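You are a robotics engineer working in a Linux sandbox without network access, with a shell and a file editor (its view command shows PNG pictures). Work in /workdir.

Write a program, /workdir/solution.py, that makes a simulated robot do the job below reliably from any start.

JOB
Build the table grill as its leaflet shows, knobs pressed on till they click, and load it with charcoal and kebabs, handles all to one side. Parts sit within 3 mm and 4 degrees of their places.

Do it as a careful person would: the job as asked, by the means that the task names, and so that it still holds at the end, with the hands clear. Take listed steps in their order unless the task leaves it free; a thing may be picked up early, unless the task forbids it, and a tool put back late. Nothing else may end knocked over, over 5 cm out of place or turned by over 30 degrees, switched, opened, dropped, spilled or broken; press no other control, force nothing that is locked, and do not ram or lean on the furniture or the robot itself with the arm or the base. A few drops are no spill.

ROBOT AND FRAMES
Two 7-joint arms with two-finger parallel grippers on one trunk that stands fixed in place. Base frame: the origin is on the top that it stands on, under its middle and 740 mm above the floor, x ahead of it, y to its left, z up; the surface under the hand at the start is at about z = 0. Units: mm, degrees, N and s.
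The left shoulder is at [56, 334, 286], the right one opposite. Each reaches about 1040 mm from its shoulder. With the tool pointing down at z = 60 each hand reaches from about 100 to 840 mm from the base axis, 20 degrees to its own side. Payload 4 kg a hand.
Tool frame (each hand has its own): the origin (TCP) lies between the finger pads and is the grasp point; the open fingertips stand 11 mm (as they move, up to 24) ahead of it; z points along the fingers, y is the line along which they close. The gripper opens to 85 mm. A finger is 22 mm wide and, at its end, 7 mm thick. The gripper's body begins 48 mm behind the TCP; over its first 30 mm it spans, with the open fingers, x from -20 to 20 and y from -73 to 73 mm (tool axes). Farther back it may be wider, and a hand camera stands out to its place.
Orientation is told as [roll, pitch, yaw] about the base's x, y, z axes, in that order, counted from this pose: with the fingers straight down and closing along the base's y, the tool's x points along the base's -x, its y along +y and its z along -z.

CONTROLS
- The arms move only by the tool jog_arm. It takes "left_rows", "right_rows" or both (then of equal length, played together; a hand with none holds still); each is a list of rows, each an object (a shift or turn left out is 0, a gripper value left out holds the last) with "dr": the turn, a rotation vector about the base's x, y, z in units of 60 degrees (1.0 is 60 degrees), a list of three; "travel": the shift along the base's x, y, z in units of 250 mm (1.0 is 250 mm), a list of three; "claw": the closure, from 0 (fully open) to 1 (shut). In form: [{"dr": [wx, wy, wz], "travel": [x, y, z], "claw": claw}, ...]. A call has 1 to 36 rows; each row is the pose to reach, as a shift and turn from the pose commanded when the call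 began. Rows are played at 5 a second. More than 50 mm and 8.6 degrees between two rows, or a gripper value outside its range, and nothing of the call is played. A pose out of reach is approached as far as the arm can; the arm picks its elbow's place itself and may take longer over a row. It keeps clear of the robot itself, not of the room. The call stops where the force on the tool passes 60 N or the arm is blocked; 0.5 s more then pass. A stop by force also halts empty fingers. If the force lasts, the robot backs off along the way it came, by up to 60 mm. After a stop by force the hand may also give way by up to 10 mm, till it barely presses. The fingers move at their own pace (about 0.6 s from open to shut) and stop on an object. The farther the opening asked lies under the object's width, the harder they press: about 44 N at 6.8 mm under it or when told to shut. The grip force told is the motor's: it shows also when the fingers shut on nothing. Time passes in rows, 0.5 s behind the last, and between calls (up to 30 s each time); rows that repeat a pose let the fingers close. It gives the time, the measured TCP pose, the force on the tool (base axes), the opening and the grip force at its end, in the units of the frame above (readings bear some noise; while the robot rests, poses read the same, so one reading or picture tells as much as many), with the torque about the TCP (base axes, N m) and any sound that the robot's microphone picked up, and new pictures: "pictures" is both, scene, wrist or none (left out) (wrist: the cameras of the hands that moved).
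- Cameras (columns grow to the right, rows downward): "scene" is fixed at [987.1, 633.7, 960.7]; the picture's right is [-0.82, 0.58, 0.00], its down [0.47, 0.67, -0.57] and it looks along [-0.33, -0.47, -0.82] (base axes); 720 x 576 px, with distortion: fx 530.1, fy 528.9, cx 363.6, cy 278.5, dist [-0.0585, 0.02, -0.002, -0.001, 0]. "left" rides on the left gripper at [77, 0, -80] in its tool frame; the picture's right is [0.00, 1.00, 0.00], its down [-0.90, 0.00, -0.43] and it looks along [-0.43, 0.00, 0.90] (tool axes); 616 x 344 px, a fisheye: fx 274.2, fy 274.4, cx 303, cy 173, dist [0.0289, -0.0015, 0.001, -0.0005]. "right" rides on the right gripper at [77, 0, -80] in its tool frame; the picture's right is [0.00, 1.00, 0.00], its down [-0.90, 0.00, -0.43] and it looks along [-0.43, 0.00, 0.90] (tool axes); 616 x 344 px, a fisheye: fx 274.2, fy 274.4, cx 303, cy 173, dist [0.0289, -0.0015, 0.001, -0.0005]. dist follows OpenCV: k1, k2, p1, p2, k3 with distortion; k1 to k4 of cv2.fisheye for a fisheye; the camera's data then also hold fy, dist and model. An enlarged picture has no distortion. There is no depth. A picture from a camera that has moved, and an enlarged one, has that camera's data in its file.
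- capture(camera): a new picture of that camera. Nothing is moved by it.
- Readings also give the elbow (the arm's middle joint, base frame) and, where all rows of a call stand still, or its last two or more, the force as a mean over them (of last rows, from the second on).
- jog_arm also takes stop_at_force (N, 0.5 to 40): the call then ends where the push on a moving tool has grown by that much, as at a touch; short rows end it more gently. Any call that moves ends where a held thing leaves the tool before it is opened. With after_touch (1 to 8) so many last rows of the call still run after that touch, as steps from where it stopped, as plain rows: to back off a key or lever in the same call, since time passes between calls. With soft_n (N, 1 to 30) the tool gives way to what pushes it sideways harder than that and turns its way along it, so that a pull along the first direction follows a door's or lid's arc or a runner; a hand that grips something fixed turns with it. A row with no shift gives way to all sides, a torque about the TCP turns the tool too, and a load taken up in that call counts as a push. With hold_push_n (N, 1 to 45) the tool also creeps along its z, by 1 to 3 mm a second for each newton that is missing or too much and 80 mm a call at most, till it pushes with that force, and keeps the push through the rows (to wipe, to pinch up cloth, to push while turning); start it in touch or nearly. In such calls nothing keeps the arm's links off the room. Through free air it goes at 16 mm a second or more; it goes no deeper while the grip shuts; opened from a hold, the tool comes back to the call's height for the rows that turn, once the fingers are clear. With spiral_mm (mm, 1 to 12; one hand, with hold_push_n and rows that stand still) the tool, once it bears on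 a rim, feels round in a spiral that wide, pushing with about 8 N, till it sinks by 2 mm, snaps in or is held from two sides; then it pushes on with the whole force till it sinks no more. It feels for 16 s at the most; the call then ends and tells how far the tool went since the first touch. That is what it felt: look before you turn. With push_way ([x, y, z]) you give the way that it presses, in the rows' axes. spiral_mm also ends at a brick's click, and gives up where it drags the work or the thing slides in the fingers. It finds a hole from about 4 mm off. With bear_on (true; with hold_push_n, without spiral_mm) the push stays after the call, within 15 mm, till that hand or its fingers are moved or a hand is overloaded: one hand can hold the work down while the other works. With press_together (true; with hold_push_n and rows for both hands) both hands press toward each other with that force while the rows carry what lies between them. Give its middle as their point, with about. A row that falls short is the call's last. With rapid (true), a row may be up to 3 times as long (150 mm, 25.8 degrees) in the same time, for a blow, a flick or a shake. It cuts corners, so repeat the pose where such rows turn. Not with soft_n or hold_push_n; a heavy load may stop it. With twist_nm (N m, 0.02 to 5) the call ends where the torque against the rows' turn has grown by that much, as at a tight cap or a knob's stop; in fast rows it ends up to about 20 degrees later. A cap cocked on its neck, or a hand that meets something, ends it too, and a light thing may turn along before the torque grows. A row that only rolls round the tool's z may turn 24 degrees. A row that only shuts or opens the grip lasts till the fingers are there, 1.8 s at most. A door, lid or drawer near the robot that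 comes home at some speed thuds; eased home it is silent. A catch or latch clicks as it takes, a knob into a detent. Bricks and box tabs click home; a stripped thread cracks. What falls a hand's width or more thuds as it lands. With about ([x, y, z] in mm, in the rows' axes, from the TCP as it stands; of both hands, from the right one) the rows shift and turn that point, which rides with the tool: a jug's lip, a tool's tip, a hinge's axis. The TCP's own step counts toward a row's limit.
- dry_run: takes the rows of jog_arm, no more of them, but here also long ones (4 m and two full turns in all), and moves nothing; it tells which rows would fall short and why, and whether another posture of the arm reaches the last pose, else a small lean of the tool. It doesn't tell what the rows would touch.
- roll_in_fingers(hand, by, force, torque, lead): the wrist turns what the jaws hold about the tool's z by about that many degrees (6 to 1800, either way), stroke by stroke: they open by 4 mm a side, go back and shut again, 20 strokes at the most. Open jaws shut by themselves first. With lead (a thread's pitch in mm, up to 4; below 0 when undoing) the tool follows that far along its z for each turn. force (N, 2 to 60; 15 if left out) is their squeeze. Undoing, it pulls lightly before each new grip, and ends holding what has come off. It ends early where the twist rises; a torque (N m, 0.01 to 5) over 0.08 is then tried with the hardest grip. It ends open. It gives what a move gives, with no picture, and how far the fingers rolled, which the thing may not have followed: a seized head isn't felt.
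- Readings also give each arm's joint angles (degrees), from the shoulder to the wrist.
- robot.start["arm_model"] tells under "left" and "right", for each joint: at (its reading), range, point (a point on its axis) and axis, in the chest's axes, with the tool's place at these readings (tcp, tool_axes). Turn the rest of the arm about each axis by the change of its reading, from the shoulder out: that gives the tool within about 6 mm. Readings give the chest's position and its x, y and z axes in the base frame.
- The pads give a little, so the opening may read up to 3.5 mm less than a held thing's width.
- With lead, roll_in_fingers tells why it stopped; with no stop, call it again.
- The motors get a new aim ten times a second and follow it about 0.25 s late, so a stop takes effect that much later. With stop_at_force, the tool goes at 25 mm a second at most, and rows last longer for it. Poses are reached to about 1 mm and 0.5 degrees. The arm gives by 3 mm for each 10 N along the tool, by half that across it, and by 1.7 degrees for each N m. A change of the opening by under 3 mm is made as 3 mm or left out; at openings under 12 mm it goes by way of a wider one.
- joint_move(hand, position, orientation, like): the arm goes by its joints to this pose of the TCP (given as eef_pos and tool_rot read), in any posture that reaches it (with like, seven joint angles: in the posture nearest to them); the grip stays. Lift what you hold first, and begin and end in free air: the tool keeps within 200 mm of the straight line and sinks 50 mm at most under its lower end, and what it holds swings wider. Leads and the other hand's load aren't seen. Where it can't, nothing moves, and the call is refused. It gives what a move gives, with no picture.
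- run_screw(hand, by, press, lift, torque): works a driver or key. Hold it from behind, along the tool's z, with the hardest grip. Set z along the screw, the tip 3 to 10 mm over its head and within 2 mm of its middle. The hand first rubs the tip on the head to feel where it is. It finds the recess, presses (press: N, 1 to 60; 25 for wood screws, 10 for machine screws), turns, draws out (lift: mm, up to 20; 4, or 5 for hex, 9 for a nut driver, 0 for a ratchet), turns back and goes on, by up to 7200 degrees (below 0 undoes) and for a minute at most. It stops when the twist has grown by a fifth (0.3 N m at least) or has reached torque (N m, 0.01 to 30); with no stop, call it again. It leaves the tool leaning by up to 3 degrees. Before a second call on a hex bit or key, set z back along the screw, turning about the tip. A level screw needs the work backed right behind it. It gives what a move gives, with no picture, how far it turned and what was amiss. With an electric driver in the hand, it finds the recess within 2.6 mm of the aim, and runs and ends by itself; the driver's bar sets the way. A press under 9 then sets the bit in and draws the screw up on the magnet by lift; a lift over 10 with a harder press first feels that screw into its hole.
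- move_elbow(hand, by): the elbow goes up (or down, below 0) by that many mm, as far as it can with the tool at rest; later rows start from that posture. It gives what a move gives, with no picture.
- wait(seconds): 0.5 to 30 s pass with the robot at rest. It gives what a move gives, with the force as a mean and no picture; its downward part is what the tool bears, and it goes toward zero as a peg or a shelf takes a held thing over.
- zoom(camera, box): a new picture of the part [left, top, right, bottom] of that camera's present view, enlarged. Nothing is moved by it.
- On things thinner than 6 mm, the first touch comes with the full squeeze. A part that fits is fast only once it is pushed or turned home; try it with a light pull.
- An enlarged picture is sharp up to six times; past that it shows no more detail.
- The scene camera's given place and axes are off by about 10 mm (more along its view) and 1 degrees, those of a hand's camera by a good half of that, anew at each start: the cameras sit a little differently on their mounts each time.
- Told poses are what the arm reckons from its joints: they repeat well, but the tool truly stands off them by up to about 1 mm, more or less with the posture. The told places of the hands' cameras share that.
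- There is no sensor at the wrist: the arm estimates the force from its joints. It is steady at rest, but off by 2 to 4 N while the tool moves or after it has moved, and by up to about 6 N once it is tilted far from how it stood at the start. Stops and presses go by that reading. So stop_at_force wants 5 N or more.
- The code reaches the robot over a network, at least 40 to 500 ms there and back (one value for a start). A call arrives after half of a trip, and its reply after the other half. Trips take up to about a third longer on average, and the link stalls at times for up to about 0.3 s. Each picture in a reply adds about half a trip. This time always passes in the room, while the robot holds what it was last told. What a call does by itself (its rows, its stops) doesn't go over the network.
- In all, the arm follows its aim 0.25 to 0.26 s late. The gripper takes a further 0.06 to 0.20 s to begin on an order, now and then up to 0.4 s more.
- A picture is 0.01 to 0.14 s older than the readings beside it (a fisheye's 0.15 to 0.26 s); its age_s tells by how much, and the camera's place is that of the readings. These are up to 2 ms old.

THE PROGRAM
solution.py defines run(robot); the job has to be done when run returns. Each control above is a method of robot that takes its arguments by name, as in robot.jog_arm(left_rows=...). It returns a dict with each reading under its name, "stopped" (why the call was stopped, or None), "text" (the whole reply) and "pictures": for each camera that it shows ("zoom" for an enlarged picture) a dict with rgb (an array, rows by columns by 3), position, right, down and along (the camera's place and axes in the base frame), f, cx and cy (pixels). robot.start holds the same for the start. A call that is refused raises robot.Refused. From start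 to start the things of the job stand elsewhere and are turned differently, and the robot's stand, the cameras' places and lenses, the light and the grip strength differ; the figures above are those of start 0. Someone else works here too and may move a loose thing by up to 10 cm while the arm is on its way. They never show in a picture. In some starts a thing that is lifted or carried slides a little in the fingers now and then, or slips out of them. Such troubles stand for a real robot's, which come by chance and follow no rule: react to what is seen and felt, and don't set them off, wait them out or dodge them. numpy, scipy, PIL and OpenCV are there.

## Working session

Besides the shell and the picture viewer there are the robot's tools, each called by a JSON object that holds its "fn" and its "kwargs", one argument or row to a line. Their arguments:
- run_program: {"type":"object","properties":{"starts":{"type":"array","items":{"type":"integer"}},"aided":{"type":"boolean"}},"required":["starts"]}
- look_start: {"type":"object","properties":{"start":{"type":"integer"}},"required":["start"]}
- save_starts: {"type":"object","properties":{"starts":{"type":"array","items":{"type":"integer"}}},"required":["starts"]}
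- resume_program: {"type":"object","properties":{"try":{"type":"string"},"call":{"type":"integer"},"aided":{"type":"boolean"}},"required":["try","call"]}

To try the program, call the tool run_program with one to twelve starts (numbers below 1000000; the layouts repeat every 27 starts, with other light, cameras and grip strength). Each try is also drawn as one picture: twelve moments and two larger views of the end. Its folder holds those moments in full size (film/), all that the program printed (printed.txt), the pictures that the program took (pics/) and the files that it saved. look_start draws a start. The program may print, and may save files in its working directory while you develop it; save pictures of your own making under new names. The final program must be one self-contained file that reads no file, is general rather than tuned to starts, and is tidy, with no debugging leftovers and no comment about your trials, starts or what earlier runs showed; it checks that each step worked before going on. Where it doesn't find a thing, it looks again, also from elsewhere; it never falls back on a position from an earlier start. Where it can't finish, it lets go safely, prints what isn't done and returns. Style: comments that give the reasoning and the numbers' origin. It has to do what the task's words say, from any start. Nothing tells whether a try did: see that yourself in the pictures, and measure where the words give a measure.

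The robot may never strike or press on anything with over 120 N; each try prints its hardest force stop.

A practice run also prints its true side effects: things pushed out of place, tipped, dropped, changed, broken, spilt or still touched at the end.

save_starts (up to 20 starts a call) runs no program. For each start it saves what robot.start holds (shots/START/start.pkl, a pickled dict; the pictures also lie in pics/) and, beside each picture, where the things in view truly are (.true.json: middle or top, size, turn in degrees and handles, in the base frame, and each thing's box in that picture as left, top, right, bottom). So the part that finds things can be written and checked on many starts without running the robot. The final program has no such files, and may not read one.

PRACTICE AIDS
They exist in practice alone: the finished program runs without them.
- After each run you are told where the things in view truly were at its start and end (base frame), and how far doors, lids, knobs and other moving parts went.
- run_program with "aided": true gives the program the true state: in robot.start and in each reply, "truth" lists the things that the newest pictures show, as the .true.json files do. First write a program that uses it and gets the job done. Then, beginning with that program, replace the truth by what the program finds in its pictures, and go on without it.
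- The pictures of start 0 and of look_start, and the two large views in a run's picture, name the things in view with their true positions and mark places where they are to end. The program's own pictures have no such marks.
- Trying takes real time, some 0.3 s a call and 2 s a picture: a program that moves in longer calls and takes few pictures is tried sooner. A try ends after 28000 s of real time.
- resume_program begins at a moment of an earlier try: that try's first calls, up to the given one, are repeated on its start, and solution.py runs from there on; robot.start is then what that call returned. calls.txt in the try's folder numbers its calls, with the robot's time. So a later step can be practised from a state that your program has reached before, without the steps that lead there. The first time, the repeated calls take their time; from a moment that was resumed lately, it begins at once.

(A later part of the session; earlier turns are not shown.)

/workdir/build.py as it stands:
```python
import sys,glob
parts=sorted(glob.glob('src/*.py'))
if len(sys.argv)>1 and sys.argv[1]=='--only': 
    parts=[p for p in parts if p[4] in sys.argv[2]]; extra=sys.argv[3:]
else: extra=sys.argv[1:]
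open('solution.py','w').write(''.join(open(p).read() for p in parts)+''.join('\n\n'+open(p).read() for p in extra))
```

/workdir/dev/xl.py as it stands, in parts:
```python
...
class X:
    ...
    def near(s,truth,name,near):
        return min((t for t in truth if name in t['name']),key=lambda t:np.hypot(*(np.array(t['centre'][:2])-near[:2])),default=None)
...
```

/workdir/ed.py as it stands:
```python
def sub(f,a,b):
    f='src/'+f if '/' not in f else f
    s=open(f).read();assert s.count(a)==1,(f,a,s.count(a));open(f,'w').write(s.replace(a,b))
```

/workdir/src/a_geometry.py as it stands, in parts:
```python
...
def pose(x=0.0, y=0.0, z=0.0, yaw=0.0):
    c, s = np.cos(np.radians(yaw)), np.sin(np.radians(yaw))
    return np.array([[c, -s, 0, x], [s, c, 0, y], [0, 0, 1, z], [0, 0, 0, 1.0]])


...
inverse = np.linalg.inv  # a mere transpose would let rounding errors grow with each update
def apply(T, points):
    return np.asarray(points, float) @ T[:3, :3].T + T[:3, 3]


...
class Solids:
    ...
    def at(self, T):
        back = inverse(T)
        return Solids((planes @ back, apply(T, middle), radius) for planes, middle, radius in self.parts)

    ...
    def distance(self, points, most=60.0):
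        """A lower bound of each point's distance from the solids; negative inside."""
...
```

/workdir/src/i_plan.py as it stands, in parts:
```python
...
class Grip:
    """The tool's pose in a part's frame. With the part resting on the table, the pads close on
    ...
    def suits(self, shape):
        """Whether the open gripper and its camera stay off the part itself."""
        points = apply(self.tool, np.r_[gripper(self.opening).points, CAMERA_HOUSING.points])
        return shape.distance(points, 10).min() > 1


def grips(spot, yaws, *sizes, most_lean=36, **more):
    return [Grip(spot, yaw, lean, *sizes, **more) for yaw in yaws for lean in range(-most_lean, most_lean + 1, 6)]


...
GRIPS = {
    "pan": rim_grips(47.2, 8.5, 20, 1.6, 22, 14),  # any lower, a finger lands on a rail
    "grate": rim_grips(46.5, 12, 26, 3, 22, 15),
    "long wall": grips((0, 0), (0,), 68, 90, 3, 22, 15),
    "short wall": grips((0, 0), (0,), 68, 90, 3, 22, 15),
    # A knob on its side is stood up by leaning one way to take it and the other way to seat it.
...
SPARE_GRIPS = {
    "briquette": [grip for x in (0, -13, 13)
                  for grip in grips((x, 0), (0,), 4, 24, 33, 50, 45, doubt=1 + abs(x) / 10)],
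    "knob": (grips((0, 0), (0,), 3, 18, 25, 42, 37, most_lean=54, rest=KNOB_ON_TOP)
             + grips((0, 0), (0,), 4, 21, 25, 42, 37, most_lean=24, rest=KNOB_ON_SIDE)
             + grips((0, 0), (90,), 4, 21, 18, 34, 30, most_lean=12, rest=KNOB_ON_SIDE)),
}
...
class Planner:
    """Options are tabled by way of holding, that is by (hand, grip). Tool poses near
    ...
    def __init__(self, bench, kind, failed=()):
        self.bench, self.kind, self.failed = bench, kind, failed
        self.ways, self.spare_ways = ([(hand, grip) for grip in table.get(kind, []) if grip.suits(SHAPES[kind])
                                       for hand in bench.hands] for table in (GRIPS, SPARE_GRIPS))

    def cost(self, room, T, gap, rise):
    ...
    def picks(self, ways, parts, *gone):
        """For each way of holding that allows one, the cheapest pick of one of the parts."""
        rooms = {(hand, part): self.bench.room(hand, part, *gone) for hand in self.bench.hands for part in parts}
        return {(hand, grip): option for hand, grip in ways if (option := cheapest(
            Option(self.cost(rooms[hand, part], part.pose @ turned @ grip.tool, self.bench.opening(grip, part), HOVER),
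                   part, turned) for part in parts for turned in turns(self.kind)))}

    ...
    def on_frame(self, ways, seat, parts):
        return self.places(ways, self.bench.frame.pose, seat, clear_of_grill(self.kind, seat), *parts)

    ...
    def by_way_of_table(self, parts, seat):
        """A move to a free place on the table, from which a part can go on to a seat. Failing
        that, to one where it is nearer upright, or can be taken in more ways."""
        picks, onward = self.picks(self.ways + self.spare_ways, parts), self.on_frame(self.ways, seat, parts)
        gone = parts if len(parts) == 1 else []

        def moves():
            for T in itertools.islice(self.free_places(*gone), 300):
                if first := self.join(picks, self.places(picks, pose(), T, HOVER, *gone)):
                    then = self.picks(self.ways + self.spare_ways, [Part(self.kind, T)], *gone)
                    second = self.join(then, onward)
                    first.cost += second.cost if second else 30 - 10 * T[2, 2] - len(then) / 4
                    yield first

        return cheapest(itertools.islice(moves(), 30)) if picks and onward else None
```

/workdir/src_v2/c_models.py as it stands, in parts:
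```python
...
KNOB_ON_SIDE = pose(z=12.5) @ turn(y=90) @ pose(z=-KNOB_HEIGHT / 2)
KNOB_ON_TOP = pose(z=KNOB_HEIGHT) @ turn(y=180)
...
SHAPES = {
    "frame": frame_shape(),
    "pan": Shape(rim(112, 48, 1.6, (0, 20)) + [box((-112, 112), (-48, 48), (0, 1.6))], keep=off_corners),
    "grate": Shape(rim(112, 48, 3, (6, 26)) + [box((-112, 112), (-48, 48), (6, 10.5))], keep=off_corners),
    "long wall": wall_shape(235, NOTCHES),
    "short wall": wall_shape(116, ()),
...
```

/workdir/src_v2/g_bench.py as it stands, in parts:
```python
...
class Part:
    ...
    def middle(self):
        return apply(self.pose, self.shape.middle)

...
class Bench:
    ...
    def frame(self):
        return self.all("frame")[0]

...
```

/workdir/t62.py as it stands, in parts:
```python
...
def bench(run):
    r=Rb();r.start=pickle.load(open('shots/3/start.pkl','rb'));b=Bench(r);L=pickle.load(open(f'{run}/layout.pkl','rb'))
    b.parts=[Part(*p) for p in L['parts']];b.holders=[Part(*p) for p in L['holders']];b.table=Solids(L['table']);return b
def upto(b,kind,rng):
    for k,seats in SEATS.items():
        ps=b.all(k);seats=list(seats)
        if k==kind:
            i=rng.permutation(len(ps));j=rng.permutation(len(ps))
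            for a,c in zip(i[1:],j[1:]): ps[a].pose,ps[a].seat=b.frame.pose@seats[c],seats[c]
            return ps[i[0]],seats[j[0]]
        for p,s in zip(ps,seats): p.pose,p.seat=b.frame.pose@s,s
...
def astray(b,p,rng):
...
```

```bash
cd /workdir && python - <<'E'
from ed import sub
sub('i_plan.py','''             + grips((0, 0), (0,), 4, 21, 25, 42, 37, most_lean=24, rest=KNOB_ON_SIDE)
             + grips((0, 0), (90,), 4, 21, 18, 34, 30, most_lean=12, rest=KNOB_ON_SIDE)),''','''             + grips((0, 0), (0, 180), 4, 21, 25, 42, 37, most_lean=24, rest=KNOB_ON_SIDE)
             + grips((0, 0), (90, 270), 4, 21, 18, 34, 30, most_lean=12, rest=KNOB_ON_SIDE)),''')
E
cat > t63.py <<'E'
# t63.py N seed: only whether a stray knob can be picked at all
import sys;from t62 import *
N,seed=int(sys.argv[1]),int(sys.argv[2]);rng=np.random.default_rng(seed);runs=sorted(r[:-11] for r in glob.glob('runs/*/layout.pkl'));bad=0;t0=time.time()
for n in range(N):
    run=runs[rng.integers(len(runs))];b=bench(run);p,seat=upto(b,'knob',rng);p.pose=T0=astray(b,p,rng)
    pl=Planner(b,'knob');k=pl.picks(pl.ways+pl.spare_ways,[p])
    if not k:
        bad+=1;near=min((q for q in b.parts+b.holders if q is not p),key=lambda q:q.shape.at(q.pose).distance(p.middle[None])[0])
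        print(run[5:],p.middle,'axis in frame',(inverse(b.frame.pose)@T0)[:3,2].round(1).tolist(),'in frame',apply(inverse(b.frame.pose),p.middle),near.kind,flush=True)
print(bad,'of',N,'%.0f s'%(time.time()-t0))
E
(timeout 570 python t63.py 250 1 > /tmp/a.txt &); timeout 570 python t63.py 250 2; sleep 3; cat /tmp/a.txt
```

```text
029_start59 [640. 175.  12.] axis in frame [-0.6, 0.8, 0.0] in frame [ 81. -91.  12.] frame
029_start56 [428. 131.  12.] axis in frame [0.9, -0.5, 0.0] in frame [50. 92. 12.] frame
029_start55 [461.  -9.  12.] axis in frame [0.8, 0.6, 0.0] in frame [-96.  93.  12.] frame
029_start58 [637.  69.  12.] axis in frame [-0.0, 1.0, 0.0] in frame [  2. -87.  12.] frame
029_start57 [588.  95.  12.] axis in frame [-0.8, -0.6, 0.0] in frame [-11. -93.  12.] frame
029_start57 [725. -81.  12.] axis in frame [-0.9, -0.5, 0.0] in frame [-185. -233.   12.] briquette
029_start57 [728. 193.   9.] axis in frame [0.0, 0.0, -1.0] in frame [  89. -231.    9.] briquette
029_start55 [647. -22.  12.] axis in frame [0.8, -0.6, 0.0] in frame [-111.  -93.   12.] frame
029_start57 [591. 204.  12.] axis in frame [-0.8, -0.6, 0.0] in frame [ 98. -93.  12.] frame
029_start55 [461.  76.  12.] axis in frame [1.0, -0.3, 0.0] in frame [-10.  92.  12.] frame
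029_start58 [455.  50.  12.] axis in frame [-0.9, 0.5, 0.0] in frame [-35.  93.  12.] frame
029_start58 [735.  72.  12.] axis in frame [-0.3, 1.0, 0.0] in frame [  15. -184.   12.] briquette
029_start60 [645.  87.   9.] axis in frame [0.0, 0.0, 1.0] in frame [  6. -95.   9.] briquette
029_start57 [443. -50.  12.] axis in frame [0.6, -0.8, 0.0] in frame [-159.   49.   12.] frame
029_start55 [654.  33.  12.] axis in frame [-0.7, 0.7, 0.0] in frame [ -56. -100.   12.] frame
029_start60 [565. -72.  12.] axis in frame [-0.3, 1.0, 0.0] in frame [-152.  -15.   12.] frame
029_start59 [365. 174.  12.] axis in frame [-0.4, -0.9, 0.0] in frame [ 82. 185.  12.] leaflet
029_start56 [709.  40.  12.] axis in frame [0.7, -0.8, 0.0] in frame [ -74. -177.   12.] briquette
029_start57 [590. 176.  12.] axis in frame [-0.6, -0.8, 0.0] in frame [ 70. -93.  12.] frame
029_start56 [360.  70.  12.] axis in frame [-0.5, -0.9, 0.0] in frame [ -3. 166.  12.] leaflet
029_start56 [360. 195.  12.] axis in frame [0.4, -0.9, 0.0] in frame [121. 152.  12.] leaflet
029_start58 [648. 104.  12.] axis in frame [0.8, 0.6, 0.0] in frame [ 38. -94.  12.] frame
029_start60 [656. 111.  12.] axis in frame [0.8, -0.6, 0.0] in frame [  31. -106.   12.] frame
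029_start60 [641. 135.  12.] axis in frame [0.9, 0.3, 0.0] in frame [ 54. -92.  12.] frame
029_start55 [459. 121.  12.] axis in frame [0.6, -0.8, 0.0] in frame [34. 93. 12.] frame
029_start56 [364.  48.  12.] axis in frame [0.6, -0.8, 0.0] in frame [-25. 165.  12.] leaflet
029_start60 [675. -38.   9.] axis in frame [0.0, 0.0, 1.0] in frame [-119. -125.    9.] briquette
029_start60 [456.  99.  12.] axis in frame [0.7, 0.7, 0.0] in frame [18. 94. 12.] frame
029_start55 [390.  79.  12.] axis in frame [0.6, -0.8, 0.0] in frame [ -7. 163.  12.] leaflet
029_start56 [364.  44.  12.] axis in frame [-0.7, -0.7, 0.0] in frame [-29. 165.  12.] leaflet
029_start56 [361. 165.  12.] axis in frame [-0.4, 0.9, 0.0] in frame [ 92. 154.  12.] leaflet
029_start59 [638. 162.  12.] axis in frame [0.1, -1.0, 0.0] in frame [ 68. -88.  12.] frame
029_start55 [742. 106.  12.] axis in frame [-0.8, -0.6, 0.0] in frame [  15. -189.   12.] briquette
029_start60 [773. -34.  12.] axis in frame [0.4, 0.9, 0.0] in frame [-115. -223.   12.] briquette
029_start58 [739.  24.  12.] axis in frame [-0.8, -0.6, 0.0] in frame [ -32. -193.   12.] briquette
029_start59 [644. 162.  12.] axis in frame [0.7, -0.7, 0.0] in frame [ 68. -94.  12.] frame
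029_start55 [755.  73.  12.] axis in frame [0.0, 1.0, 0.0] in frame [ -18. -201.   12.] briquette
029_start60 [684. 232.  12.] axis in frame [-0.6, 0.8, 0.0] in frame [ 151. -135.   12.] tray
029_start57 [589. 105.  12.] axis in frame [0.9, 0.3, 0.0] in frame [ -1. -93.  12.] frame
029_start57 [775.  76.  12.] axis in frame [-0.9, 0.5, 0.0] in frame [ -27. -280.   12.] briquette
40 of 250 160 s
029_start56 [361. 135.  12.] axis in frame [0.9, 0.4, 0.0] in frame [ 61. 157.  12.] leaflet
029_start58 [639.  33.  12.] axis in frame [-0.7, 0.7, 0.0] in frame [-34. -92.  12.] frame
029_start55 [461.  90.  12.] axis in frame [-0.8, -0.6, 0.0] in frame [ 3. 92. 12.] frame
029_start58 [799. 184.  12.] axis in frame [0.9, 0.3, 0.0] in frame [ 133. -236.   12.] briquette
029_start55 [460.  15.  12.] axis in frame [0.9, -0.4, 0.0] in frame [-72.  94.  12.] frame
029_start60 [731. -33.  12.] axis in frame [0.2, -1.0, 0.0] in frame [-114. -181.   12.] briquette
029_start55 [461. 119.  12.] axis in frame [-0.3, -1.0, 0.0] in frame [32. 91. 12.] frame
029_start55 [388. 112.  12.] axis in frame [-0.5, -0.9, 0.0] in frame [ 26. 164.  12.] leaflet
029_start56 [364.  23.  12.] axis in frame [0.6, 0.8, 0.0] in frame [-50. 167.  12.] leaflet
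029_start57 [456. -43.  12.] axis in frame [-0.3, 1.0, 0.0] in frame [-152.   37.   12.] frame
029_start58 [732.  53.  12.] axis in frame [-0.9, 0.4, 0.0] in frame [  -5. -183.   12.] briquette
029_start57 [704.  18.  12.] axis in frame [0.4, 0.9, 0.0] in frame [ -86. -210.   12.] briquette
029_start55 [462.  19.  12.] axis in frame [-0.9, -0.5, 0.0] in frame [-67.  92.  12.] frame
029_start55 [461.  93.  12.] axis in frame [-0.8, -0.6, 0.0] in frame [ 6. 92. 12.] frame
029_start60 [613. -72.  12.] axis in frame [-0.7, 0.7, 0.0] in frame [-153.  -63.   12.] frame
029_start58 [718. 171.  12.] axis in frame [-0.9, -0.3, 0.0] in frame [ 112. -158.   12.] briquette
029_start57 [476. -43.  12.] axis in frame [0.7, -0.7, 0.0] in frame [-152.   16.   12.] frame
029_start55 [645.  32.   9.] axis in frame [-0.0, -0.0, -1.0] in frame [-58. -91.   9.] frame
029_start56 [428. 116.  12.] axis in frame [-0.8, 0.7, 0.0] in frame [35. 93. 12.] frame
029_start55 [740. -12.  12.] axis in frame [0.3, 1.0, 0.0] in frame [-104. -185.   12.] briquette
029_start55 [458. 162.  12.] axis in frame [-0.9, 0.4, 0.0] in frame [76. 93. 12.] frame
029_start55 [598. -69.  12.] axis in frame [-0.6, 0.8, 0.0] in frame [-158.  -42.   12.] frame
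029_start60 [731. -13.  12.] axis in frame [-0.8, 0.6, 0.0] in frame [ -94. -182.   12.] briquette
029_start60 [730. -10.   9.] axis in frame [-0.0, -0.0, -1.0] in frame [ -91. -180.    9.] briquette
029_start60 [653.  89.   9.] axis in frame [0.0, 0.0, 1.0] in frame [   9. -104.    9.] briquette
029_start55 [460. 104.  12.] axis in frame [-0.9, 0.4, 0.0] in frame [18. 93. 12.] frame
029_start58 [803. 204.  12.] axis in frame [-0.9, 0.5, 0.0] in frame [ 153. -239.   12.] briquette
029_start55 [387.  96.  12.] axis in frame [-0.4, 0.9, 0.0] in frame [ 10. 166.  12.] leaflet
029_start56 [362.  27.  12.] axis in frame [0.4, -0.9, 0.0] in frame [-46. 169.  12.] leaflet
029_start55 [643.  63.  12.] axis in frame [-0.3, -1.0, 0.0] in frame [-27. -90.  12.] frame
029_start60 [731.  -4.   9.] axis in frame [0.0, 0.0, 1.0] in frame [ -85. -181.    9.] briquette
029_start58 [769. 176.   9.] axis in frame [0.0, 0.0, 1.0] in frame [ 122. -208.    9.] briquette
029_start60 [639. 131.  12.] axis in frame [-0.2, -1.0, 0.0] in frame [ 50. -90.  12.] frame
029_start55 [756. -78.  12.] axis in frame [-0.5, -0.8, 0.0] in frame [-169. -201.   12.] briquette
029_start57 [736.  20.  12.] axis in frame [0.1, -1.0, 0.0] in frame [ -83. -242.   12.] briquette
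029_start58 [688. 115.  12.] axis in frame [0.3, 0.9, 0.0] in frame [  53. -133.   12.] briquette
029_start60 [635. 232.  12.] axis in frame [-0.5, 0.9, 0.0] in frame [151. -86.  12.] frame
029_start55 [388. 144.  12.] axis in frame [0.7, -0.7, 0.0] in frame [ 58. 164.  12.] leaflet
029_start56 [427. 131.  12.] axis in frame [-0.7, -0.7, 0.0] in frame [50. 92. 12.] frame
029_start58 [778. 179.  12.] axis in frame [1.0, 0.0, 0.0] in frame [ 125. -216.   12.] briquette
029_start57 [585. 179.  12.] axis in frame [0.0, 1.0, 0.0] in frame [ 73. -88.  12.] frame
029_start57 [590. 141.  12.] axis in frame [-0.9, -0.5, 0.0] in frame [ 35. -93.  12.] frame
42 of 250 159 s
```

```bash
cd /workdir && python - <<'E'
from ed import sub
sub('i_plan.py','''             + grips((0, 0), (90, 270), 4, 21, 18, 34, 30, most_lean=12, rest=KNOB_ON_SIDE)),
}
''','''             + grips((0, 0), (90, 270), 4, 21, 18, 34, 30, most_lean=12, rest=KNOB_ON_SIDE)),
}


def any_way_round(rest, yaws):
    """A knob that has rolled against something leaves the fingers little choice. It is stubby
    enough to be held any way round, if need be by two points of its rims."""
    for yaw, lean in itertools.product(yaws, range(-36, 37, 12)):
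        width = np.ptp(apply(pose(yaw=-yaw) @ rest, SHAPES["knob"].corners)[:, 1])
        yield Grip((0, 0), yaw, lean, 4, 18, width, round(width + 9), round(width + 9), rest=rest)


LAST_GRIPS = {"knob": [*any_way_round(KNOB_ON_SIDE, range(0, 360, 10)),
                       *any_way_round(KNOB_ON_TOP, (0, 10, 20)), *any_way_round(pose(), (0, 10, 20))]}
''')
sub('i_plan.py','''        self.ways, self.spare_ways = ([(hand, grip) for grip in table.get(kind, []) if grip.suits(SHAPES[kind])
                                       for hand in bench.hands] for table in (GRIPS, SPARE_GRIPS))
''','''        self.ways = self.ways_of(GRIPS)

    def ways_of(self, table):
        return [(hand, grip) for grip in table.get(self.kind, []) if grip.suits(SHAPES[self.kind])
                for hand in self.bench.hands]
''')
sub('i_plan.py','''        picks, onward = self.picks(self.ways + self.spare_ways, parts), self.on_frame(self.ways, seat, parts)
''','''        ways, onward = self.ways + self.ways_of(SPARE_GRIPS), self.on_frame(self.ways, seat, parts)
        picks = self.picks(ways, parts) or self.picks(self.ways_of(LAST_GRIPS), parts)
''')
sub('i_plan.py','''self.picks(self.ways + self.spare_ways, [Part(self.kind, T)], *gone)''','''self.picks(ways, [Part(self.kind, T)], *gone)''')
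E
sed -i 's/k=pl.picks(pl.ways+pl.spare_ways,\[p\])/k=pl.picks(pl.ways+pl.ways_of(SPARE_GRIPS),[p]) or pl.picks(pl.ways_of(LAST_GRIPS),[p])/' t63.py; sed -i 's/pl.ways+pl.spare_ways/pl.ways+pl.ways_of(SPARE_GRIPS)/' t62.py
(timeout 570 python t63.py 250 1 > /tmp/a.txt &); timeout 570 python t63.py 250 2; sleep 10; cat /tmp/a.txt
```

```text
029_start58 [637.  69.  12.] axis in frame [-0.0, 1.0, 0.0] in frame [  2. -87.  12.] frame
029_start60 [645.  87.   9.] axis in frame [0.0, 0.0, 1.0] in frame [  6. -95.   9.] briquette
029_start60 [675. -38.   9.] axis in frame [0.0, 0.0, 1.0] in frame [-119. -125.    9.] briquette
029_start59 [638. 162.  12.] axis in frame [0.1, -1.0, 0.0] in frame [ 68. -88.  12.] frame
4 of 250 192 s
029_start55 [645.  32.   9.] axis in frame [-0.0, -0.0, -1.0] in frame [-58. -91.   9.] frame
029_start60 [731. -13.  12.] axis in frame [-0.8, 0.6, 0.0] in frame [ -94. -182.   12.] briquette
029_start60 [730. -10.   9.] axis in frame [-0.0, -0.0, -1.0] in frame [ -91. -180.    9.] briquette
029_start60 [653.  89.   9.] axis in frame [0.0, 0.0, 1.0] in frame [   9. -104.    9.] briquette
029_start58 [769. 176.   9.] axis in frame [0.0, 0.0, 1.0] in frame [ 122. -208.    9.] briquette
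5 of 250 197 s
```

```bash
cd /workdir && (timeout 400 python t62.py knob 12 5 > /tmp/a.txt &) ; timeout 400 python t62.py knob 12 6; sleep 20; cat /tmp/a.txt; python build.py dev/log.py dev/trace.py && cat dev/trace.py
```

```text
knob {0: 2, 1: 6, 2: 4} 324 s
knob {0: 4, 1: 8} 117 s
# ---- development only: records every call; can replay an earlier record first ----
import pickle as _pk, time as _tm, os as _os
np.set_printoptions(precision=2,suppress=True,linewidth=170)
def _pack(r):
    r=dict(r)
    if 'pictures' in r: r['pictures']={k:{**p,'rgb':cv2.imencode('.png',np.ascontiguousarray(p['rgb']),[cv2.IMWRITE_PNG_COMPRESSION,1])[1]} for k,p in r['pictures'].items()}
    return r
def _unpack(r):
    r=dict(r)
    if 'pictures' in r: r['pictures']={k:{**p,'rgb':cv2.imdecode(p['rgb'],1)} for k,p in r['pictures'].items()}
    return r
def _records(f):
    out=[]
    with open(f,'rb') as h:
        while True:
            try: out.append(_pk.load(h))
            except Exception: return out
class EndOfRecord(BaseException): pass
class Recorder:
    def __init__(s,robot,old=None,upto=0,write=True):
        s.robot=robot;s.n=0;s.old=_records(old)[:upto+1] if old else []
        s.Refused=robot.Refused if robot else type('Refused',(Exception,),{})
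        s.f=open('trace.pkl','wb') if write else None
        s.start=_unpack(s.old[0][2]) if s.old else robot.start
        s.last=s.start;s._put('start',{},s.start)
    def _put(s,name,kw,r):
        if s.f: _pk.dump((name,kw,_pack(r)),s.f);s.f.flush()
    def __getattr__(s,name):
        def call(**kw):
            s.n+=1
            if s.n<len(s.old):
                if s.old[s.n][0]!=name: raise EndOfRecord(f'call {s.n}: {name} but recorded {s.old[s.n][0]}')
                kw,r=s.old[s.n][1],_unpack(s.old[s.n][2])
            elif s.robot is None: raise EndOfRecord(f'call {s.n}: {name} {str(kw)[:200]}')
            else: r=getattr(s.robot,name)(**kw)
            s._put(name,kw,r);s.last=r
            if '_truth' in globals(): _truth(r)
            return r
        return call
REPLAY=None
_run=run
def run(robot):
    global REC
    REC=Recorder(robot,*(REPLAY or ()))
    t=_tm.time()
    try: _run(REC)
    finally: print('real %.0f s, cpu %.0f s, %d calls'%(_tm.time()-t,_tm.process_time(),REC.n))
```

{"fn": "run_program", "kwargs": {
  "starts": [61,62,63,64,65,66,67,68,69,70,71,72],
  "aided": true
}}

```text
start 61: the simulator could not run this start; take another

start 62: the program ran to its end; ended at 779 s after 317 calls; force stops 0; side effects: none; picture: runs/030_start62/film.png
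truly, at the start (base frame, mm): black grill frame middle [565.0, 109.0, 60.0], turned 90.0 degrees; steel ash pan middle [698.0, -279.0, 10.0], turned 90.0 degrees; iron coal grate middle [467.0, 427.0, 13.0], turned -100.0 degrees; long grill wall middle [498.0, -158.0, 55.0], turned 107.0 degrees; short grill wall middle [578.0, -134.0, 55.0], turned 107.0 degrees; long grill wall middle [458.0, -170.0, 55.0], turned 107.0 degrees; short grill wall middle [538.0, -146.0, 55.0], turned 107.0 degrees; charcoal briquette middle [737.0, -60.0, 14.0], turned 41.0 degrees; charcoal briquette middle [719.0, 16.0, 14.0], turned 100.0 degrees; charcoal briquette middle [711.0, 142.0, 14.0], turned 83.0 degrees; charcoal briquette middle [798.0, 118.0, 14.0], turned 68.0 degrees; charcoal briquette middle [738.0, 228.0, 14.0], turned 97.0 degrees; seekh kebab middle [704.0, 335.0, 16.0], turned 100.0 degrees; seekh kebab middle [695.0, 390.0, 16.0], turned 100.0 degrees; seekh kebab middle [686.0, 445.0, 16.0], turned 100.0 degrees; seekh kebab middle [676.0, 500.0, 16.0], turned 100.0 degrees
truly, at the end (base frame, mm): black grill frame middle [565.0, 109.0, 60.0], turned 90.0 degrees; steel ash pan middle [698.0, -279.0, 10.0], turned 90.0 degrees; iron coal grate middle [467.0, 427.0, 13.0], turned -100.0 degrees; long grill wall middle [498.0, -158.0, 55.0], turned 107.0 degrees; short grill wall middle [578.0, -134.0, 55.0], turned 107.0 degrees; long grill wall middle [458.0, -170.0, 55.0], turned 107.0 degrees; short grill wall middle [538.0, -146.0, 55.0], turned 107.0 degrees; charcoal briquette middle [737.0, -60.0, 14.0], turned 41.0 degrees; charcoal briquette middle [719.0, 16.0, 14.0], turned 100.0 degrees; charcoal briquette middle [711.0, 142.0, 14.0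], turned 83.0 degrees; charcoal briquette middle [798.0, 118.0, 14.0], turned 68.0 degrees; charcoal briquette middle [738.0, 228.0, 14.0], turned 97.0 degrees; seekh kebab middle [704.0, 335.0, 16.0], turned 100.0 degrees; seekh kebab middle [695.0, 390.0, 16.0], turned 100.0 degrees; seekh kebab middle [686.0, 445.0, 16.0], turned 100.0 degrees; seekh kebab middle [676.0, 500.0, 16.0], turned 100.0 degrees
Trouble: the right camera doesn't see the frame alike from all sides
Trouble: the right camera doesn't see the frame alike from all sides
Trouble: the right camera doesn't see the frame alike from all sides
Trouble: the right camera doesn't see the frame alike from all sides
Trouble: the right camera doesn't see the frame alike from all sides
Trouble: the right camera doesn't see the frame alike from all sides
Trouble: the right camera doesn't see the frame alike from all sides
Trouble: the right camera doesn't see the frame alike from all sides
Trouble: the right camera doesn't see the frame alike from all sides
Trouble: the right camera doesn't see the frame alike from all sides
Not done: 1 x pan, 1 x grate, 2 x long wall, 2 x short wall, 4 x knob, 5 x briquette, 4 x kebab
real 1655 s, cpu 141 s, 317 calls

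start 63: the simulator could not run this start; take another

start 64: the program ran to its end; ended at 1014 s after 456 calls; force stops 0; side effects: none; picture: runs/030_start64/film.png
truly, at the start (base frame, mm): black grill frame middle [536.0, 64.0, 60.0], turned 89.0 degrees; steel ash pan middle [744.0, -276.0, 10.0], turned 80.0 degrees; iron coal grate middle [360.0, 440.0, 13.0], turned 62.0 degrees; long grill wall middle [509.0, -212.0, 55.0], turned 102.0 degrees; short grill wall middle [591.0, -195.0, 55.0], turned 102.0 degrees; long grill wall middle [468.0, -221.0, 55.0], turned 102.0 degrees; short grill wall middle [550.0, -204.0, 55.0], turned 102.0 degrees; charcoal briquette middle [748.0, -39.0, 14.0], turned -161.0 degrees; charcoal briquette middle [672.0, -57.0, 14.0], turned 77.0 degrees; charcoal briquette middle [665.0, 105.0, 14.0], turned 106.0 degrees; charcoal briquette middle [670.0, 183.0, 14.0], turned 54.0 degrees; charcoal briquette middle [753.0, 190.0, 14.0], turned 120.0 degrees; seekh kebab middle [680.0, 340.0, 16.0], turned 90.0 degrees; seekh kebab middle [680.0, 396.0, 16.0], turned 90.0 degrees; seekh kebab middle [679.0, 452.0, 16.0], turned 90.0 degrees; seekh kebab middle [679.0, 508.0, 16.0], turned 90.0 degrees
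truly, at the end (base frame, mm): black grill frame middle [536.0, 64.0, 60.0], turned 89.0 degrees; steel ash pan middle [744.0, -276.0, 10.0], turned 80.0 degrees; iron coal grate middle [360.0, 440.0, 13.0], turned 62.0 degrees; long grill wall middle [509.0, -212.0, 55.0], turned 102.0 degrees; short grill wall middle [591.0, -195.0, 55.0], turned 102.0 degrees; long grill wall middle [468.0, -221.0, 55.0], turned 102.0 degrees; short grill wall middle [550.0, -204.0, 55.0], turned 102.0 degrees; charcoal briquette middle [748.0, -39.0, 14.0], turned -161.0 degrees; charcoal briquette middle [672.0, -57.0, 14.0], turned 77.0 degrees; charcoal briquette middle [665.0, 105.0, 14.0], turned 106.0 degrees; charcoal briquette middle [670.0, 183.0, 14.0], turned 54.0 degrees; charcoal briquette middle [753.0, 190.0, 14.0], turned 120.0 degrees; seekh kebab middle [680.0, 340.0, 16.0], turned 90.0 degrees; seekh kebab middle [680.0, 396.0, 16.0], turned 90.0 degrees; seekh kebab middle [679.0, 452.0, 16.0], turned 90.0 degrees; seekh kebab middle [679.0, 508.0, 16.0], turned 90.0 degrees
Trouble: the left camera doesn't see the frame alike from all sides
Trouble: the left camera doesn't see the frame alike from all sides
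Trouble: the left camera doesn't see the frame alike from all sides
Trouble: the left camera doesn't see the frame alike from all sides
Trouble: the left camera doesn't see the frame alike from all sides
Trouble: the left camera doesn't see the frame alike from all sides
Trouble: the left camera doesn't see the frame alike from all sides
Trouble: the left camera doesn't see the frame alike from all sides
Trouble: the left camera doesn't see the frame alike from all sides
Trouble: the left camera doesn't see the frame alike from all sides
Not done: 1 x pan, 1 x grate, 2 x long wall, 2 x short wall, 4 x knob, 5 x briquette, 4 x kebab
real 1936 s, cpu 155 s, 456 calls

start 65: the program ran to its end; ended at 1022 s after 420 calls; force stops 0; side effects: none; picture: runs/030_start65/film.png
truly, at the start (base frame, mm): black grill frame middle [554.0, 97.0, 60.0], turned 87.0 degrees; steel ash pan middle [750.0, -291.0, 10.0], turned 90.0 degrees; iron coal grate middle [481.0, 385.0, 13.0], turned 94.0 degrees; long grill wall middle [553.0, -235.0, 55.0], turned 93.0 degrees; short grill wall middle [637.0, -230.0, 55.0], turned 93.0 degrees; long grill wall middle [511.0, -238.0, 55.0], turned 93.0 degrees; short grill wall middle [595.0, -233.0, 55.0], turned 93.0 degrees; charcoal briquette middle [688.0, -98.0, 14.0], turned -131.0 degrees; charcoal briquette middle [769.0, -24.0, 14.0], turned 78.0 degrees; charcoal briquette middle [779.0, 47.0, 14.0], turned 85.0 degrees; charcoal briquette middle [753.0, 121.0, 14.0], turned 98.0 degrees; charcoal briquette middle [743.0, 207.0, 14.0], turned 173.0 degrees; seekh kebab middle [676.0, 301.0, 16.0], turned 89.0 degrees; seekh kebab middle [677.0, 357.0, 16.0], turned 89.0 degrees; seekh kebab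 middle [678.0, 413.0, 16.0], turned 89.0 degrees; seekh kebab middle [678.0, 469.0, 16.0], turned 89.0 degrees
truly, at the end (base frame, mm): black grill frame middle [554.0, 97.0, 60.0], turned 87.0 degrees; steel ash pan middle [554.0, 97.0, 28.0], turned 87.0 degrees; iron coal grate middle [555.0, 96.0, 45.0], turned -93.0 degrees; long grill wall middle [620.0, 95.0, 63.0], turned -93.0 degrees; short grill wall middle [548.0, -27.0, 63.0], turned 177.0 degrees; long grill wall middle [490.0, 101.0, 63.0], turned -93.0 degrees; short grill wall middle [561.0, 222.0, 63.0], turned 177.0 degrees; charcoal briquette middle [559.0, 181.0, 56.0], turned -93.0 degrees; charcoal briquette middle [557.0, 139.0, 56.0], turned -93.0 degrees; charcoal briquette middle [553.0, 55.0, 56.0], turned -93.0 degrees; charcoal briquette middle [555.0, 96.0, 56.0], turned 87.0 degrees; charcoal briquette middle [551.0, 14.0, 56.0], turned 87.0 degrees; seekh kebab middle [573.0, 71.0, 98.0], turned 87.0 degrees; seekh kebab middle [570.0, 21.0, 98.0], turned 87.0 degrees; seekh kebab middle [578.0, 171.0, 98.0], turned 87.0 degrees; seekh kebab middle [575.0, 121.0, 98.0], turned 87.0 degrees
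Trouble: the left arm was stopped in row 6 (left hand): the held thing left the tool
The grill is built and loaded.
real 2269 s, cpu 200 s, 420 calls

start 66: the simulator could not run this start; take another

start 67: the simulator could not run this start; take another

start 68: the program did not end by itself; ended at 273 s after 126 calls; force stops 0; side effects: none; picture: runs/030_start68/film.png
truly, at the start (base frame, mm): black grill frame middle [549.0, 65.0, 60.0], turned 86.0 degrees; steel ash pan middle [760.0, -214.0, 10.0], turned 92.0 degrees; iron coal grate middle [499.0, 377.0, 13.0], turned 93.0 degrees; long grill wall middle [541.0, -235.0, 55.0], turned 104.0 degrees; short grill wall middle [622.0, -215.0, 55.0], turned 104.0 degrees; long grill wall middle [500.0, -245.0, 55.0], turned 104.0 degrees; short grill wall middle [582.0, -225.0, 55.0], turned 104.0 degrees; charcoal briquette middle [793.0, -51.0, 14.0], turned -124.0 degrees; charcoal briquette middle [779.0, 18.0, 14.0], turned 102.0 degrees; charcoal briquette middle [762.0, 79.0, 14.0], turned 83.0 degrees; charcoal briquette middle [796.0, 154.0, 14.0], turned 91.0 degrees; charcoal briquette middle [751.0, 213.0, 14.0], turned 86.0 degrees; seekh kebab middle [705.0, 290.0, 16.0], turned 88.0 degrees; seekh kebab middle [707.0, 346.0, 16.0], turned 88.0 degrees; seekh kebab middle [709.0, 402.0, 16.0], turned 88.0 degrees; seekh kebab middle [711.0, 458.0, 16.0], turned 88.0 degrees
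truly, at the end (base frame, mm): black grill frame middle [549.0, 65.0, 60.0], turned 86.0 degrees; steel ash pan middle [549.0, 65.0, 28.0], turned 86.0 degrees; iron coal grate middle [549.0, 65.0, 45.0], turned 86.0 degrees; long grill wall middle [485.0, 70.0, 63.0], turned -94.0 degrees; short grill wall middle [621.0, -215.0, 55.0], turned 104.0 degrees; long grill wall middle [614.0, 60.0, 63.0], turned 86.0 degrees; short grill wall middle [557.0, 190.0, 63.0], turned -4.0 degrees; charcoal briquette middle [793.0, -51.0, 14.0], turned -124.0 degrees; charcoal briquette middle [779.0, 18.0, 14.0], turned 102.0 degrees; charcoal briquette middle [762.0, 79.0, 14.0], turned 83.0 degrees; charcoal briquette middle [796.0, 154.0, 14.0], turned 91.0 degrees; charcoal briquette middle [751.0, 213.0, 14.0], turned 86.0 degrees; seekh kebab middle [705.0, 290.0, 16.0], turned 88.0 degrees; seekh kebab middle [707.0, 346.0, 16.0], turned 88.0 degrees; seekh kebab middle [709.0, 402.0, 16.0], turned 88.0 degrees; seekh kebab middle [711.0, 458.0, 16.0], turned 88.0 degrees

start 69: the program ran to its end; ended at 927 s after 403 calls; force stops 0; side effects: none; picture: runs/030_start69/film.png
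truly, at the start (base frame, mm): black grill frame middle [550.0, 80.0, 60.0], turned 90.0 degrees; steel ash pan middle [735.0, -237.0, 10.0], turned 65.0 degrees; iron coal grate middle [459.0, 387.0, 13.0], turned -92.0 degrees; long grill wall middle [495.0, -241.0, 55.0], turned 96.0 degrees; short grill wall middle [579.0, -233.0, 55.0], turned 96.0 degrees; long grill wall middle [454.0, -245.0, 55.0], turned 96.0 degrees; short grill wall middle [537.0, -237.0, 55.0], turned 96.0 degrees; charcoal briquette middle [683.0, 33.0, 14.0], turned 64.0 degrees; charcoal briquette middle [717.0, 110.0, 14.0], turned 121.0 degrees; charcoal briquette middle [798.0, 89.0, 14.0], turned 144.0 degrees; charcoal briquette middle [438.0, 120.0, 14.0], turned 1.0 degrees; charcoal briquette middle [758.0, 213.0, 14.0], turned 177.0 degrees; seekh kebab middle [700.0, 344.0, 16.0], turned 89.0 degrees; seekh kebab middle [700.0, 400.0, 16.0], turned 89.0 degrees; seekh kebab middle [701.0, 456.0, 16.0], turned 89.0 degrees; seekh kebab middle [701.0, 512.0, 16.0], turned 89.0 degrees
truly, at the end (base frame, mm): black grill frame middle [550.0, 80.0, 60.0], turned 90.0 degrees; steel ash pan middle [550.0, 81.0, 28.0], turned 90.0 degrees; iron coal grate middle [550.0, 80.0, 45.0], turned 90.0 degrees; long grill wall middle [485.0, 80.0, 63.0], turned -90.0 degrees; short grill wall middle [550.0, -45.0, 63.0], turned -180.0 degrees; long grill wall middle [616.0, 80.0, 63.0], turned 90.0 degrees; short grill wall middle [549.0, 205.0, 63.0], turned 180.0 degrees; charcoal briquette middle [551.0, -4.0, 56.0], turned 90.0 degrees; charcoal briquette middle [549.0, 164.0, 56.0], turned -90.0 degrees; charcoal briquette middle [551.0, 80.0, 56.0], turned 90.0 degrees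; charcoal briquette middle [550.0, 38.0, 56.0], turned 90.0 degrees; charcoal briquette middle [550.0, 122.0, 56.0], turned -90.0 degrees; seekh kebab middle [570.0, 55.0, 98.0], turned 90.0 degrees; seekh kebab middle [569.0, 155.0, 98.0], turned 89.0 degrees; seekh kebab middle [571.0, 5.0, 98.0], turned 90.0 degrees; seekh kebab middle [569.0, 105.0, 98.0], turned 89.0 degrees
Trouble: the left arm was stopped in row 4 (left hand): the held thing left the tool
The grill is built and loaded.
real 2130 s, cpu 171 s, 403 calls

start 70: the program ran to its end; ended at 1006 s after 390 calls; force stops 0; side effects: none; picture: runs/030_start70/film.png
truly, at the start (base frame, mm): black grill frame middle [551.0, 62.0, 60.0], turned 89.0 degrees; steel ash pan middle [693.0, -214.0, 10.0], turned 77.0 degrees; iron coal grate middle [463.0, 441.0, 13.0], turned -131.0 degrees; long grill wall middle [477.0, -216.0, 55.0], turned 91.0 degrees; short grill wall middle [561.0, -214.0, 55.0], turned 91.0 degrees; long grill wall middle [435.0, -217.0, 55.0], turned 91.0 degrees; short grill wall middle [519.0, -215.0, 55.0], turned 91.0 degrees; charcoal briquette middle [779.0, -48.0, 14.0], turned 109.0 degrees; charcoal briquette middle [678.0, 42.0, 14.0], turned -118.0 degrees; charcoal briquette middle [820.0, 83.0, 14.0], turned -176.0 degrees; charcoal briquette middle [793.0, 160.0, 14.0], turned 75.0 degrees; charcoal briquette middle [696.0, 136.0, 14.0], turned 147.0 degrees; seekh kebab middle [716.0, 337.0, 16.0], turned 92.0 degrees; seekh kebab middle [714.0, 393.0, 16.0], turned 92.0 degrees; seekh kebab middle [712.0, 449.0, 16.0], turned 92.0 degrees; seekh kebab middle [710.0, 505.0, 16.0], turned 92.0 degrees
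truly, at the end (base frame, mm): black grill frame middle [551.0, 62.0, 60.0], turned 89.0 degrees; steel ash pan middle [552.0, 62.0, 28.0], turned 89.0 degrees; iron coal grate middle [552.0, 63.0, 45.0], turned 89.0 degrees; long grill wall middle [486.0, 64.0, 63.0], turned -91.0 degrees; short grill wall middle [549.0, -62.0, 63.0], turned 179.0 degrees; long grill wall middle [616.0, 61.0, 63.0], turned 89.0 degrees; short grill wall middle [554.0, 188.0, 63.0], turned -1.0 degrees; charcoal briquette middle [551.0, 62.0, 56.0], turned -91.0 degrees; charcoal briquette middle [551.0, 21.0, 56.0], turned -91.0 degrees; charcoal briquette middle [552.0, 104.0, 56.0], turned -91.0 degrees; charcoal briquette middle [553.0, 146.0, 56.0], turned -91.0 degrees; charcoal briquette middle [551.0, -21.0, 56.0], turned 89.0 degrees; seekh kebab middle [571.0, 36.0, 98.0], turned 89.0 degrees; seekh kebab middle [570.0, -13.0, 98.0], turned 88.0 degrees; seekh kebab middle [572.0, 137.0, 98.0], turned 89.0 degrees; seekh kebab middle [572.0, 86.0, 98.0], turned 89.0 degrees
The grill is built and loaded.
real 2364 s, cpu 200 s, 390 calls

start 71: the simulator could not run this start; take another

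start 72: the program ran to its end; ended at 860 s after 362 calls; force stops 0; side effects: none; picture: runs/030_start72/film.png
truly, at the start (base frame, mm): black grill frame middle [550.0, 80.0, 60.0], turned 90.0 degrees; steel ash pan middle [729.0, -219.0, 10.0], turned 98.0 degrees; iron coal grate middle [431.0, 423.0, 13.0], turned 166.0 degrees; long grill wall middle [438.0, -243.0, 55.0], turned 93.0 degrees; short grill wall middle [522.0, -238.0, 55.0], turned 93.0 degrees; long grill wall middle [397.0, -246.0, 55.0], turned 93.0 degrees; short grill wall middle [480.0, -241.0, 55.0], turned 93.0 degrees; charcoal briquette middle [741.0, -49.0, 14.0], turned 85.0 degrees; charcoal briquette middle [726.0, 64.0, 14.0], turned -1.0 degrees; charcoal briquette middle [695.0, 192.0, 14.0], turned -49.0 degrees; charcoal briquette middle [769.0, 162.0, 14.0], turned 10.0 degrees; charcoal briquette middle [793.0, 87.0, 14.0], turned -65.0 degrees; seekh kebab middle [701.0, 287.0, 16.0], turned 87.0 degrees; seekh kebab middle [704.0, 343.0, 16.0], turned 87.0 degrees; seekh kebab middle [707.0, 399.0, 16.0], turned 87.0 degrees; seekh kebab middle [710.0, 455.0, 16.0], turned 87.0 degrees
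truly, at the end (base frame, mm): black grill frame middle [550.0, 80.0, 60.0], turned 90.0 degrees; steel ash pan middle [550.0, 80.0, 28.0], turned 90.0 degrees; iron coal grate middle [550.0, 80.0, 45.0], turned 90.0 degrees; long grill wall middle [485.0, 80.0, 63.0], turned -90.0 degrees; short grill wall middle [549.0, -45.0, 63.0], turned -180.0 degrees; long grill wall middle [615.0, 80.0, 63.0], turned 90.0 degrees; short grill wall middle [549.0, 205.0, 63.0], turned 180.0 degrees; charcoal briquette middle [549.0, 123.0, 56.0], turned 90.0 degrees; charcoal briquette middle [549.0, 38.0, 56.0], turned -90.0 degrees; charcoal briquette middle [550.0, -4.0, 56.0], turned -90.0 degrees; charcoal briquette middle [550.0, 165.0, 56.0], turned 90.0 degrees; charcoal briquette middle [550.0, 80.0, 56.0], turned -90.0 degrees; seekh kebab middle [570.0, 55.0, 98.0], turned 89.0 degrees; seekh kebab middle [570.0, 155.0, 98.0], turned 90.0 degrees; seekh kebab middle [570.0, 5.0, 98.0], turned 90.0 degrees; seekh kebab middle [571.0, 105.0, 98.0], turned 90.0 degrees
The grill is built and loaded.
real 2064 s, cpu 158 s, 362 calls
```

```bash
cd /workdir && df -h . | tail -1 && ls runs | grep 030 && head -30 runs/030_start62/dev.log | cut -c1-220; echo; head -20 runs/030_start64/dev.log | cut -c1-220; echo; tail -5 runs/030_start68/dev.log | cut -c1-200; cat runs/030_start68/printed.txt; tail -3 runs/030_start68/calls.txt | cut -c1-300; ls runs/030_start62/fits runs/030_start64/fits
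```

```text
/dev/vda        252G   12G   70G  15% /
030_start61
030_start62
030_start63
030_start64
030_start65
030_start66
030_start67
030_start68
030_start69
030_start70
030_start71
030_start72
  3    swing left [210.9 497.2 641.1] -> [134.9 414.9 691.0] fault 91 -> 0
 15    drive missed [-2.0 -2.5 -0.3]
 17    drive missed [-2.2 0.6 -0.0]
 19    drive missed [-1.5 3.5 0.4]
 20 suggest frame 0 0.66[566.2 109.8 89.1] 0.38[565.2 96.4 90.6]
 24    drive missed [1.8 0.7 0.4]
 27    drive missed [-1.6 -1.4 -0.5]
 30    drive missed [1.1 -3.9 -0.2]
 33 TROUBLE in calibrate the right camera doesn't see the frame alike from all sides 0.54/168 0.98/755 0.97/828 0.92/766 0.99/773 0.93
 34    drive missed [2.9 2.1 0.7]
 46    drive missed [-4.9 -1.8 -0.4]
 48    drive missed [0.9 3.3 -0.2]
 50    drive missed [2.3 2.1 0.8]
 51 suggest frame 0 0.57[565.8 106.8 89.5] 0.35[565.9 126.9 89.7]
 52    drive missed [1.0 -5.1 -0.9]
 58    drive missed [-2.9 -0.7 0.3]
 61    drive missed [-1.3 2.6 -0.4]
 64 TROUBLE in calibrate the right camera doesn't see the frame alike from all sides 0.46/168 0.99/769 0.91/766 0.96/780 0.98/753 0.93
 65    drive missed [2.0 2.4 0.9]
 77    drive missed [-3.4 -1.6 -0.6]
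 79    drive missed [4.7 1.8 0.5]
 81    drive missed [1.2 -4.8 -0.4]
 82 suggest frame 0 0.61[563.1 107.4 88.8] 0.54[561.4 103.9 89.8]
 83    drive missed [-3.2 -0.9 0.0]
 86    drive missed [3.3 2.3 0.0]
 89    drive missed [-2.8 -2.2 -1.0]
 92    drive missed [-2.2 2.9 1.0]
 95 TROUBLE in calibrate the right camera doesn't see the frame alike from all sides 0.48/168 0.99/771 0.92/766 0.95/830 0.98/741 0.93
 96    drive missed [2.2 2.7 0.4]
109    swing right [193.0 -275.0 681.0] -> [195.0 -239.9 674.0] fault 109 -> 0

  2    swing right [175.9 -361.9 689.0] -> [156.0 -329.9 695.9] fault 136 -> 2
  6    drive missed [-1.8 1.9 -0.3]
 10    drive missed [-0.9 -3.9 0.2]
 20 suggest frame 0 0.59[531.5 65.1 90.1] 0.48[531.6 61.6 90.2]
 38    drive missed [3.4 3.5 -0.0]
 41    drive missed [-2.9 1.0 -0.0]
 44    drive missed [-2.0 -2.8 0.5]
 47 TROUBLE in calibrate the left camera doesn't see the frame alike from all sides 0.62/168 0.98/774 0.90/755 0.95/775 0.90/748 0.94
 48    drive missed [3.0 -1.7 -0.5]
 50    drive missed [-2.9 2.6 0.4]
 52    drive missed [1.6 -1.9 -0.5]
 54    drive missed [2.0 -0.2 0.7]
 56    drive missed [1.4 2.9 -0.1]
 64 suggest frame 0 0.59[534.3 62.7 90.0] 0.37[534.8 52.7 89.2]
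 85    drive missed [-2.0 0.9 0.5]
 88    drive missed [-3.2 -2.2 -0.2]
 91 TROUBLE in calibrate the left camera doesn't see the frame alike from all sides 0.55/168 0.98/776 0.91/760 0.95/775 0.89/750 0.93
 92    drive missed [2.1 -1.1 0.4]
 96    drive missed [3.1 -0.2 -0.5]
 98    drive missed [-0.1 2.7 0.6]

118       ~ short grill wall [558.0 189.0 178.0 -4.0 0.0]
120    measure in hand [0.8 -0.2 -0.8 -0.4 0.1 -0.2] F [0.4 -1.5 -1.9] frame [-0.2 1.0 -0.1 0.0] 0.97/131 0.97/157 0.97/118 0.93/518 
121       ~ short grill wall [558.0 189.0 171.0 -4.0 0.0]
122       ~ short grill wall [558.0 190.0 63.0 -4.0 0.0]
122    play r [9.0]   err [-0.1 0.9 1.8] F [-1.5 -0.6 3.7] M [0.1 -1.5 3.7] gap 2.8 G 27
124 269.4 s jog_arm
125 269.5 s zoom
126 272.5 s zoom
runs/030_start62/fits:
0033_trouble.jpg
0064_trouble.jpg
0095_trouble.jpg
0128_trouble.jpg
0159_trouble.jpg
0190_trouble.jpg
0221_trouble.jpg
0252_trouble.jpg
0283_trouble.jpg
0314_trouble.jpg

runs/030_start64/fits:
0047_trouble.jpg
0091_trouble.jpg
0137_trouble.jpg
0183_trouble.jpg
0229_trouble.jpg
0273_trouble.jpg
0319_trouble.jpg
0363_trouble.jpg
0409_trouble.jpg
0453_trouble.jpg
```

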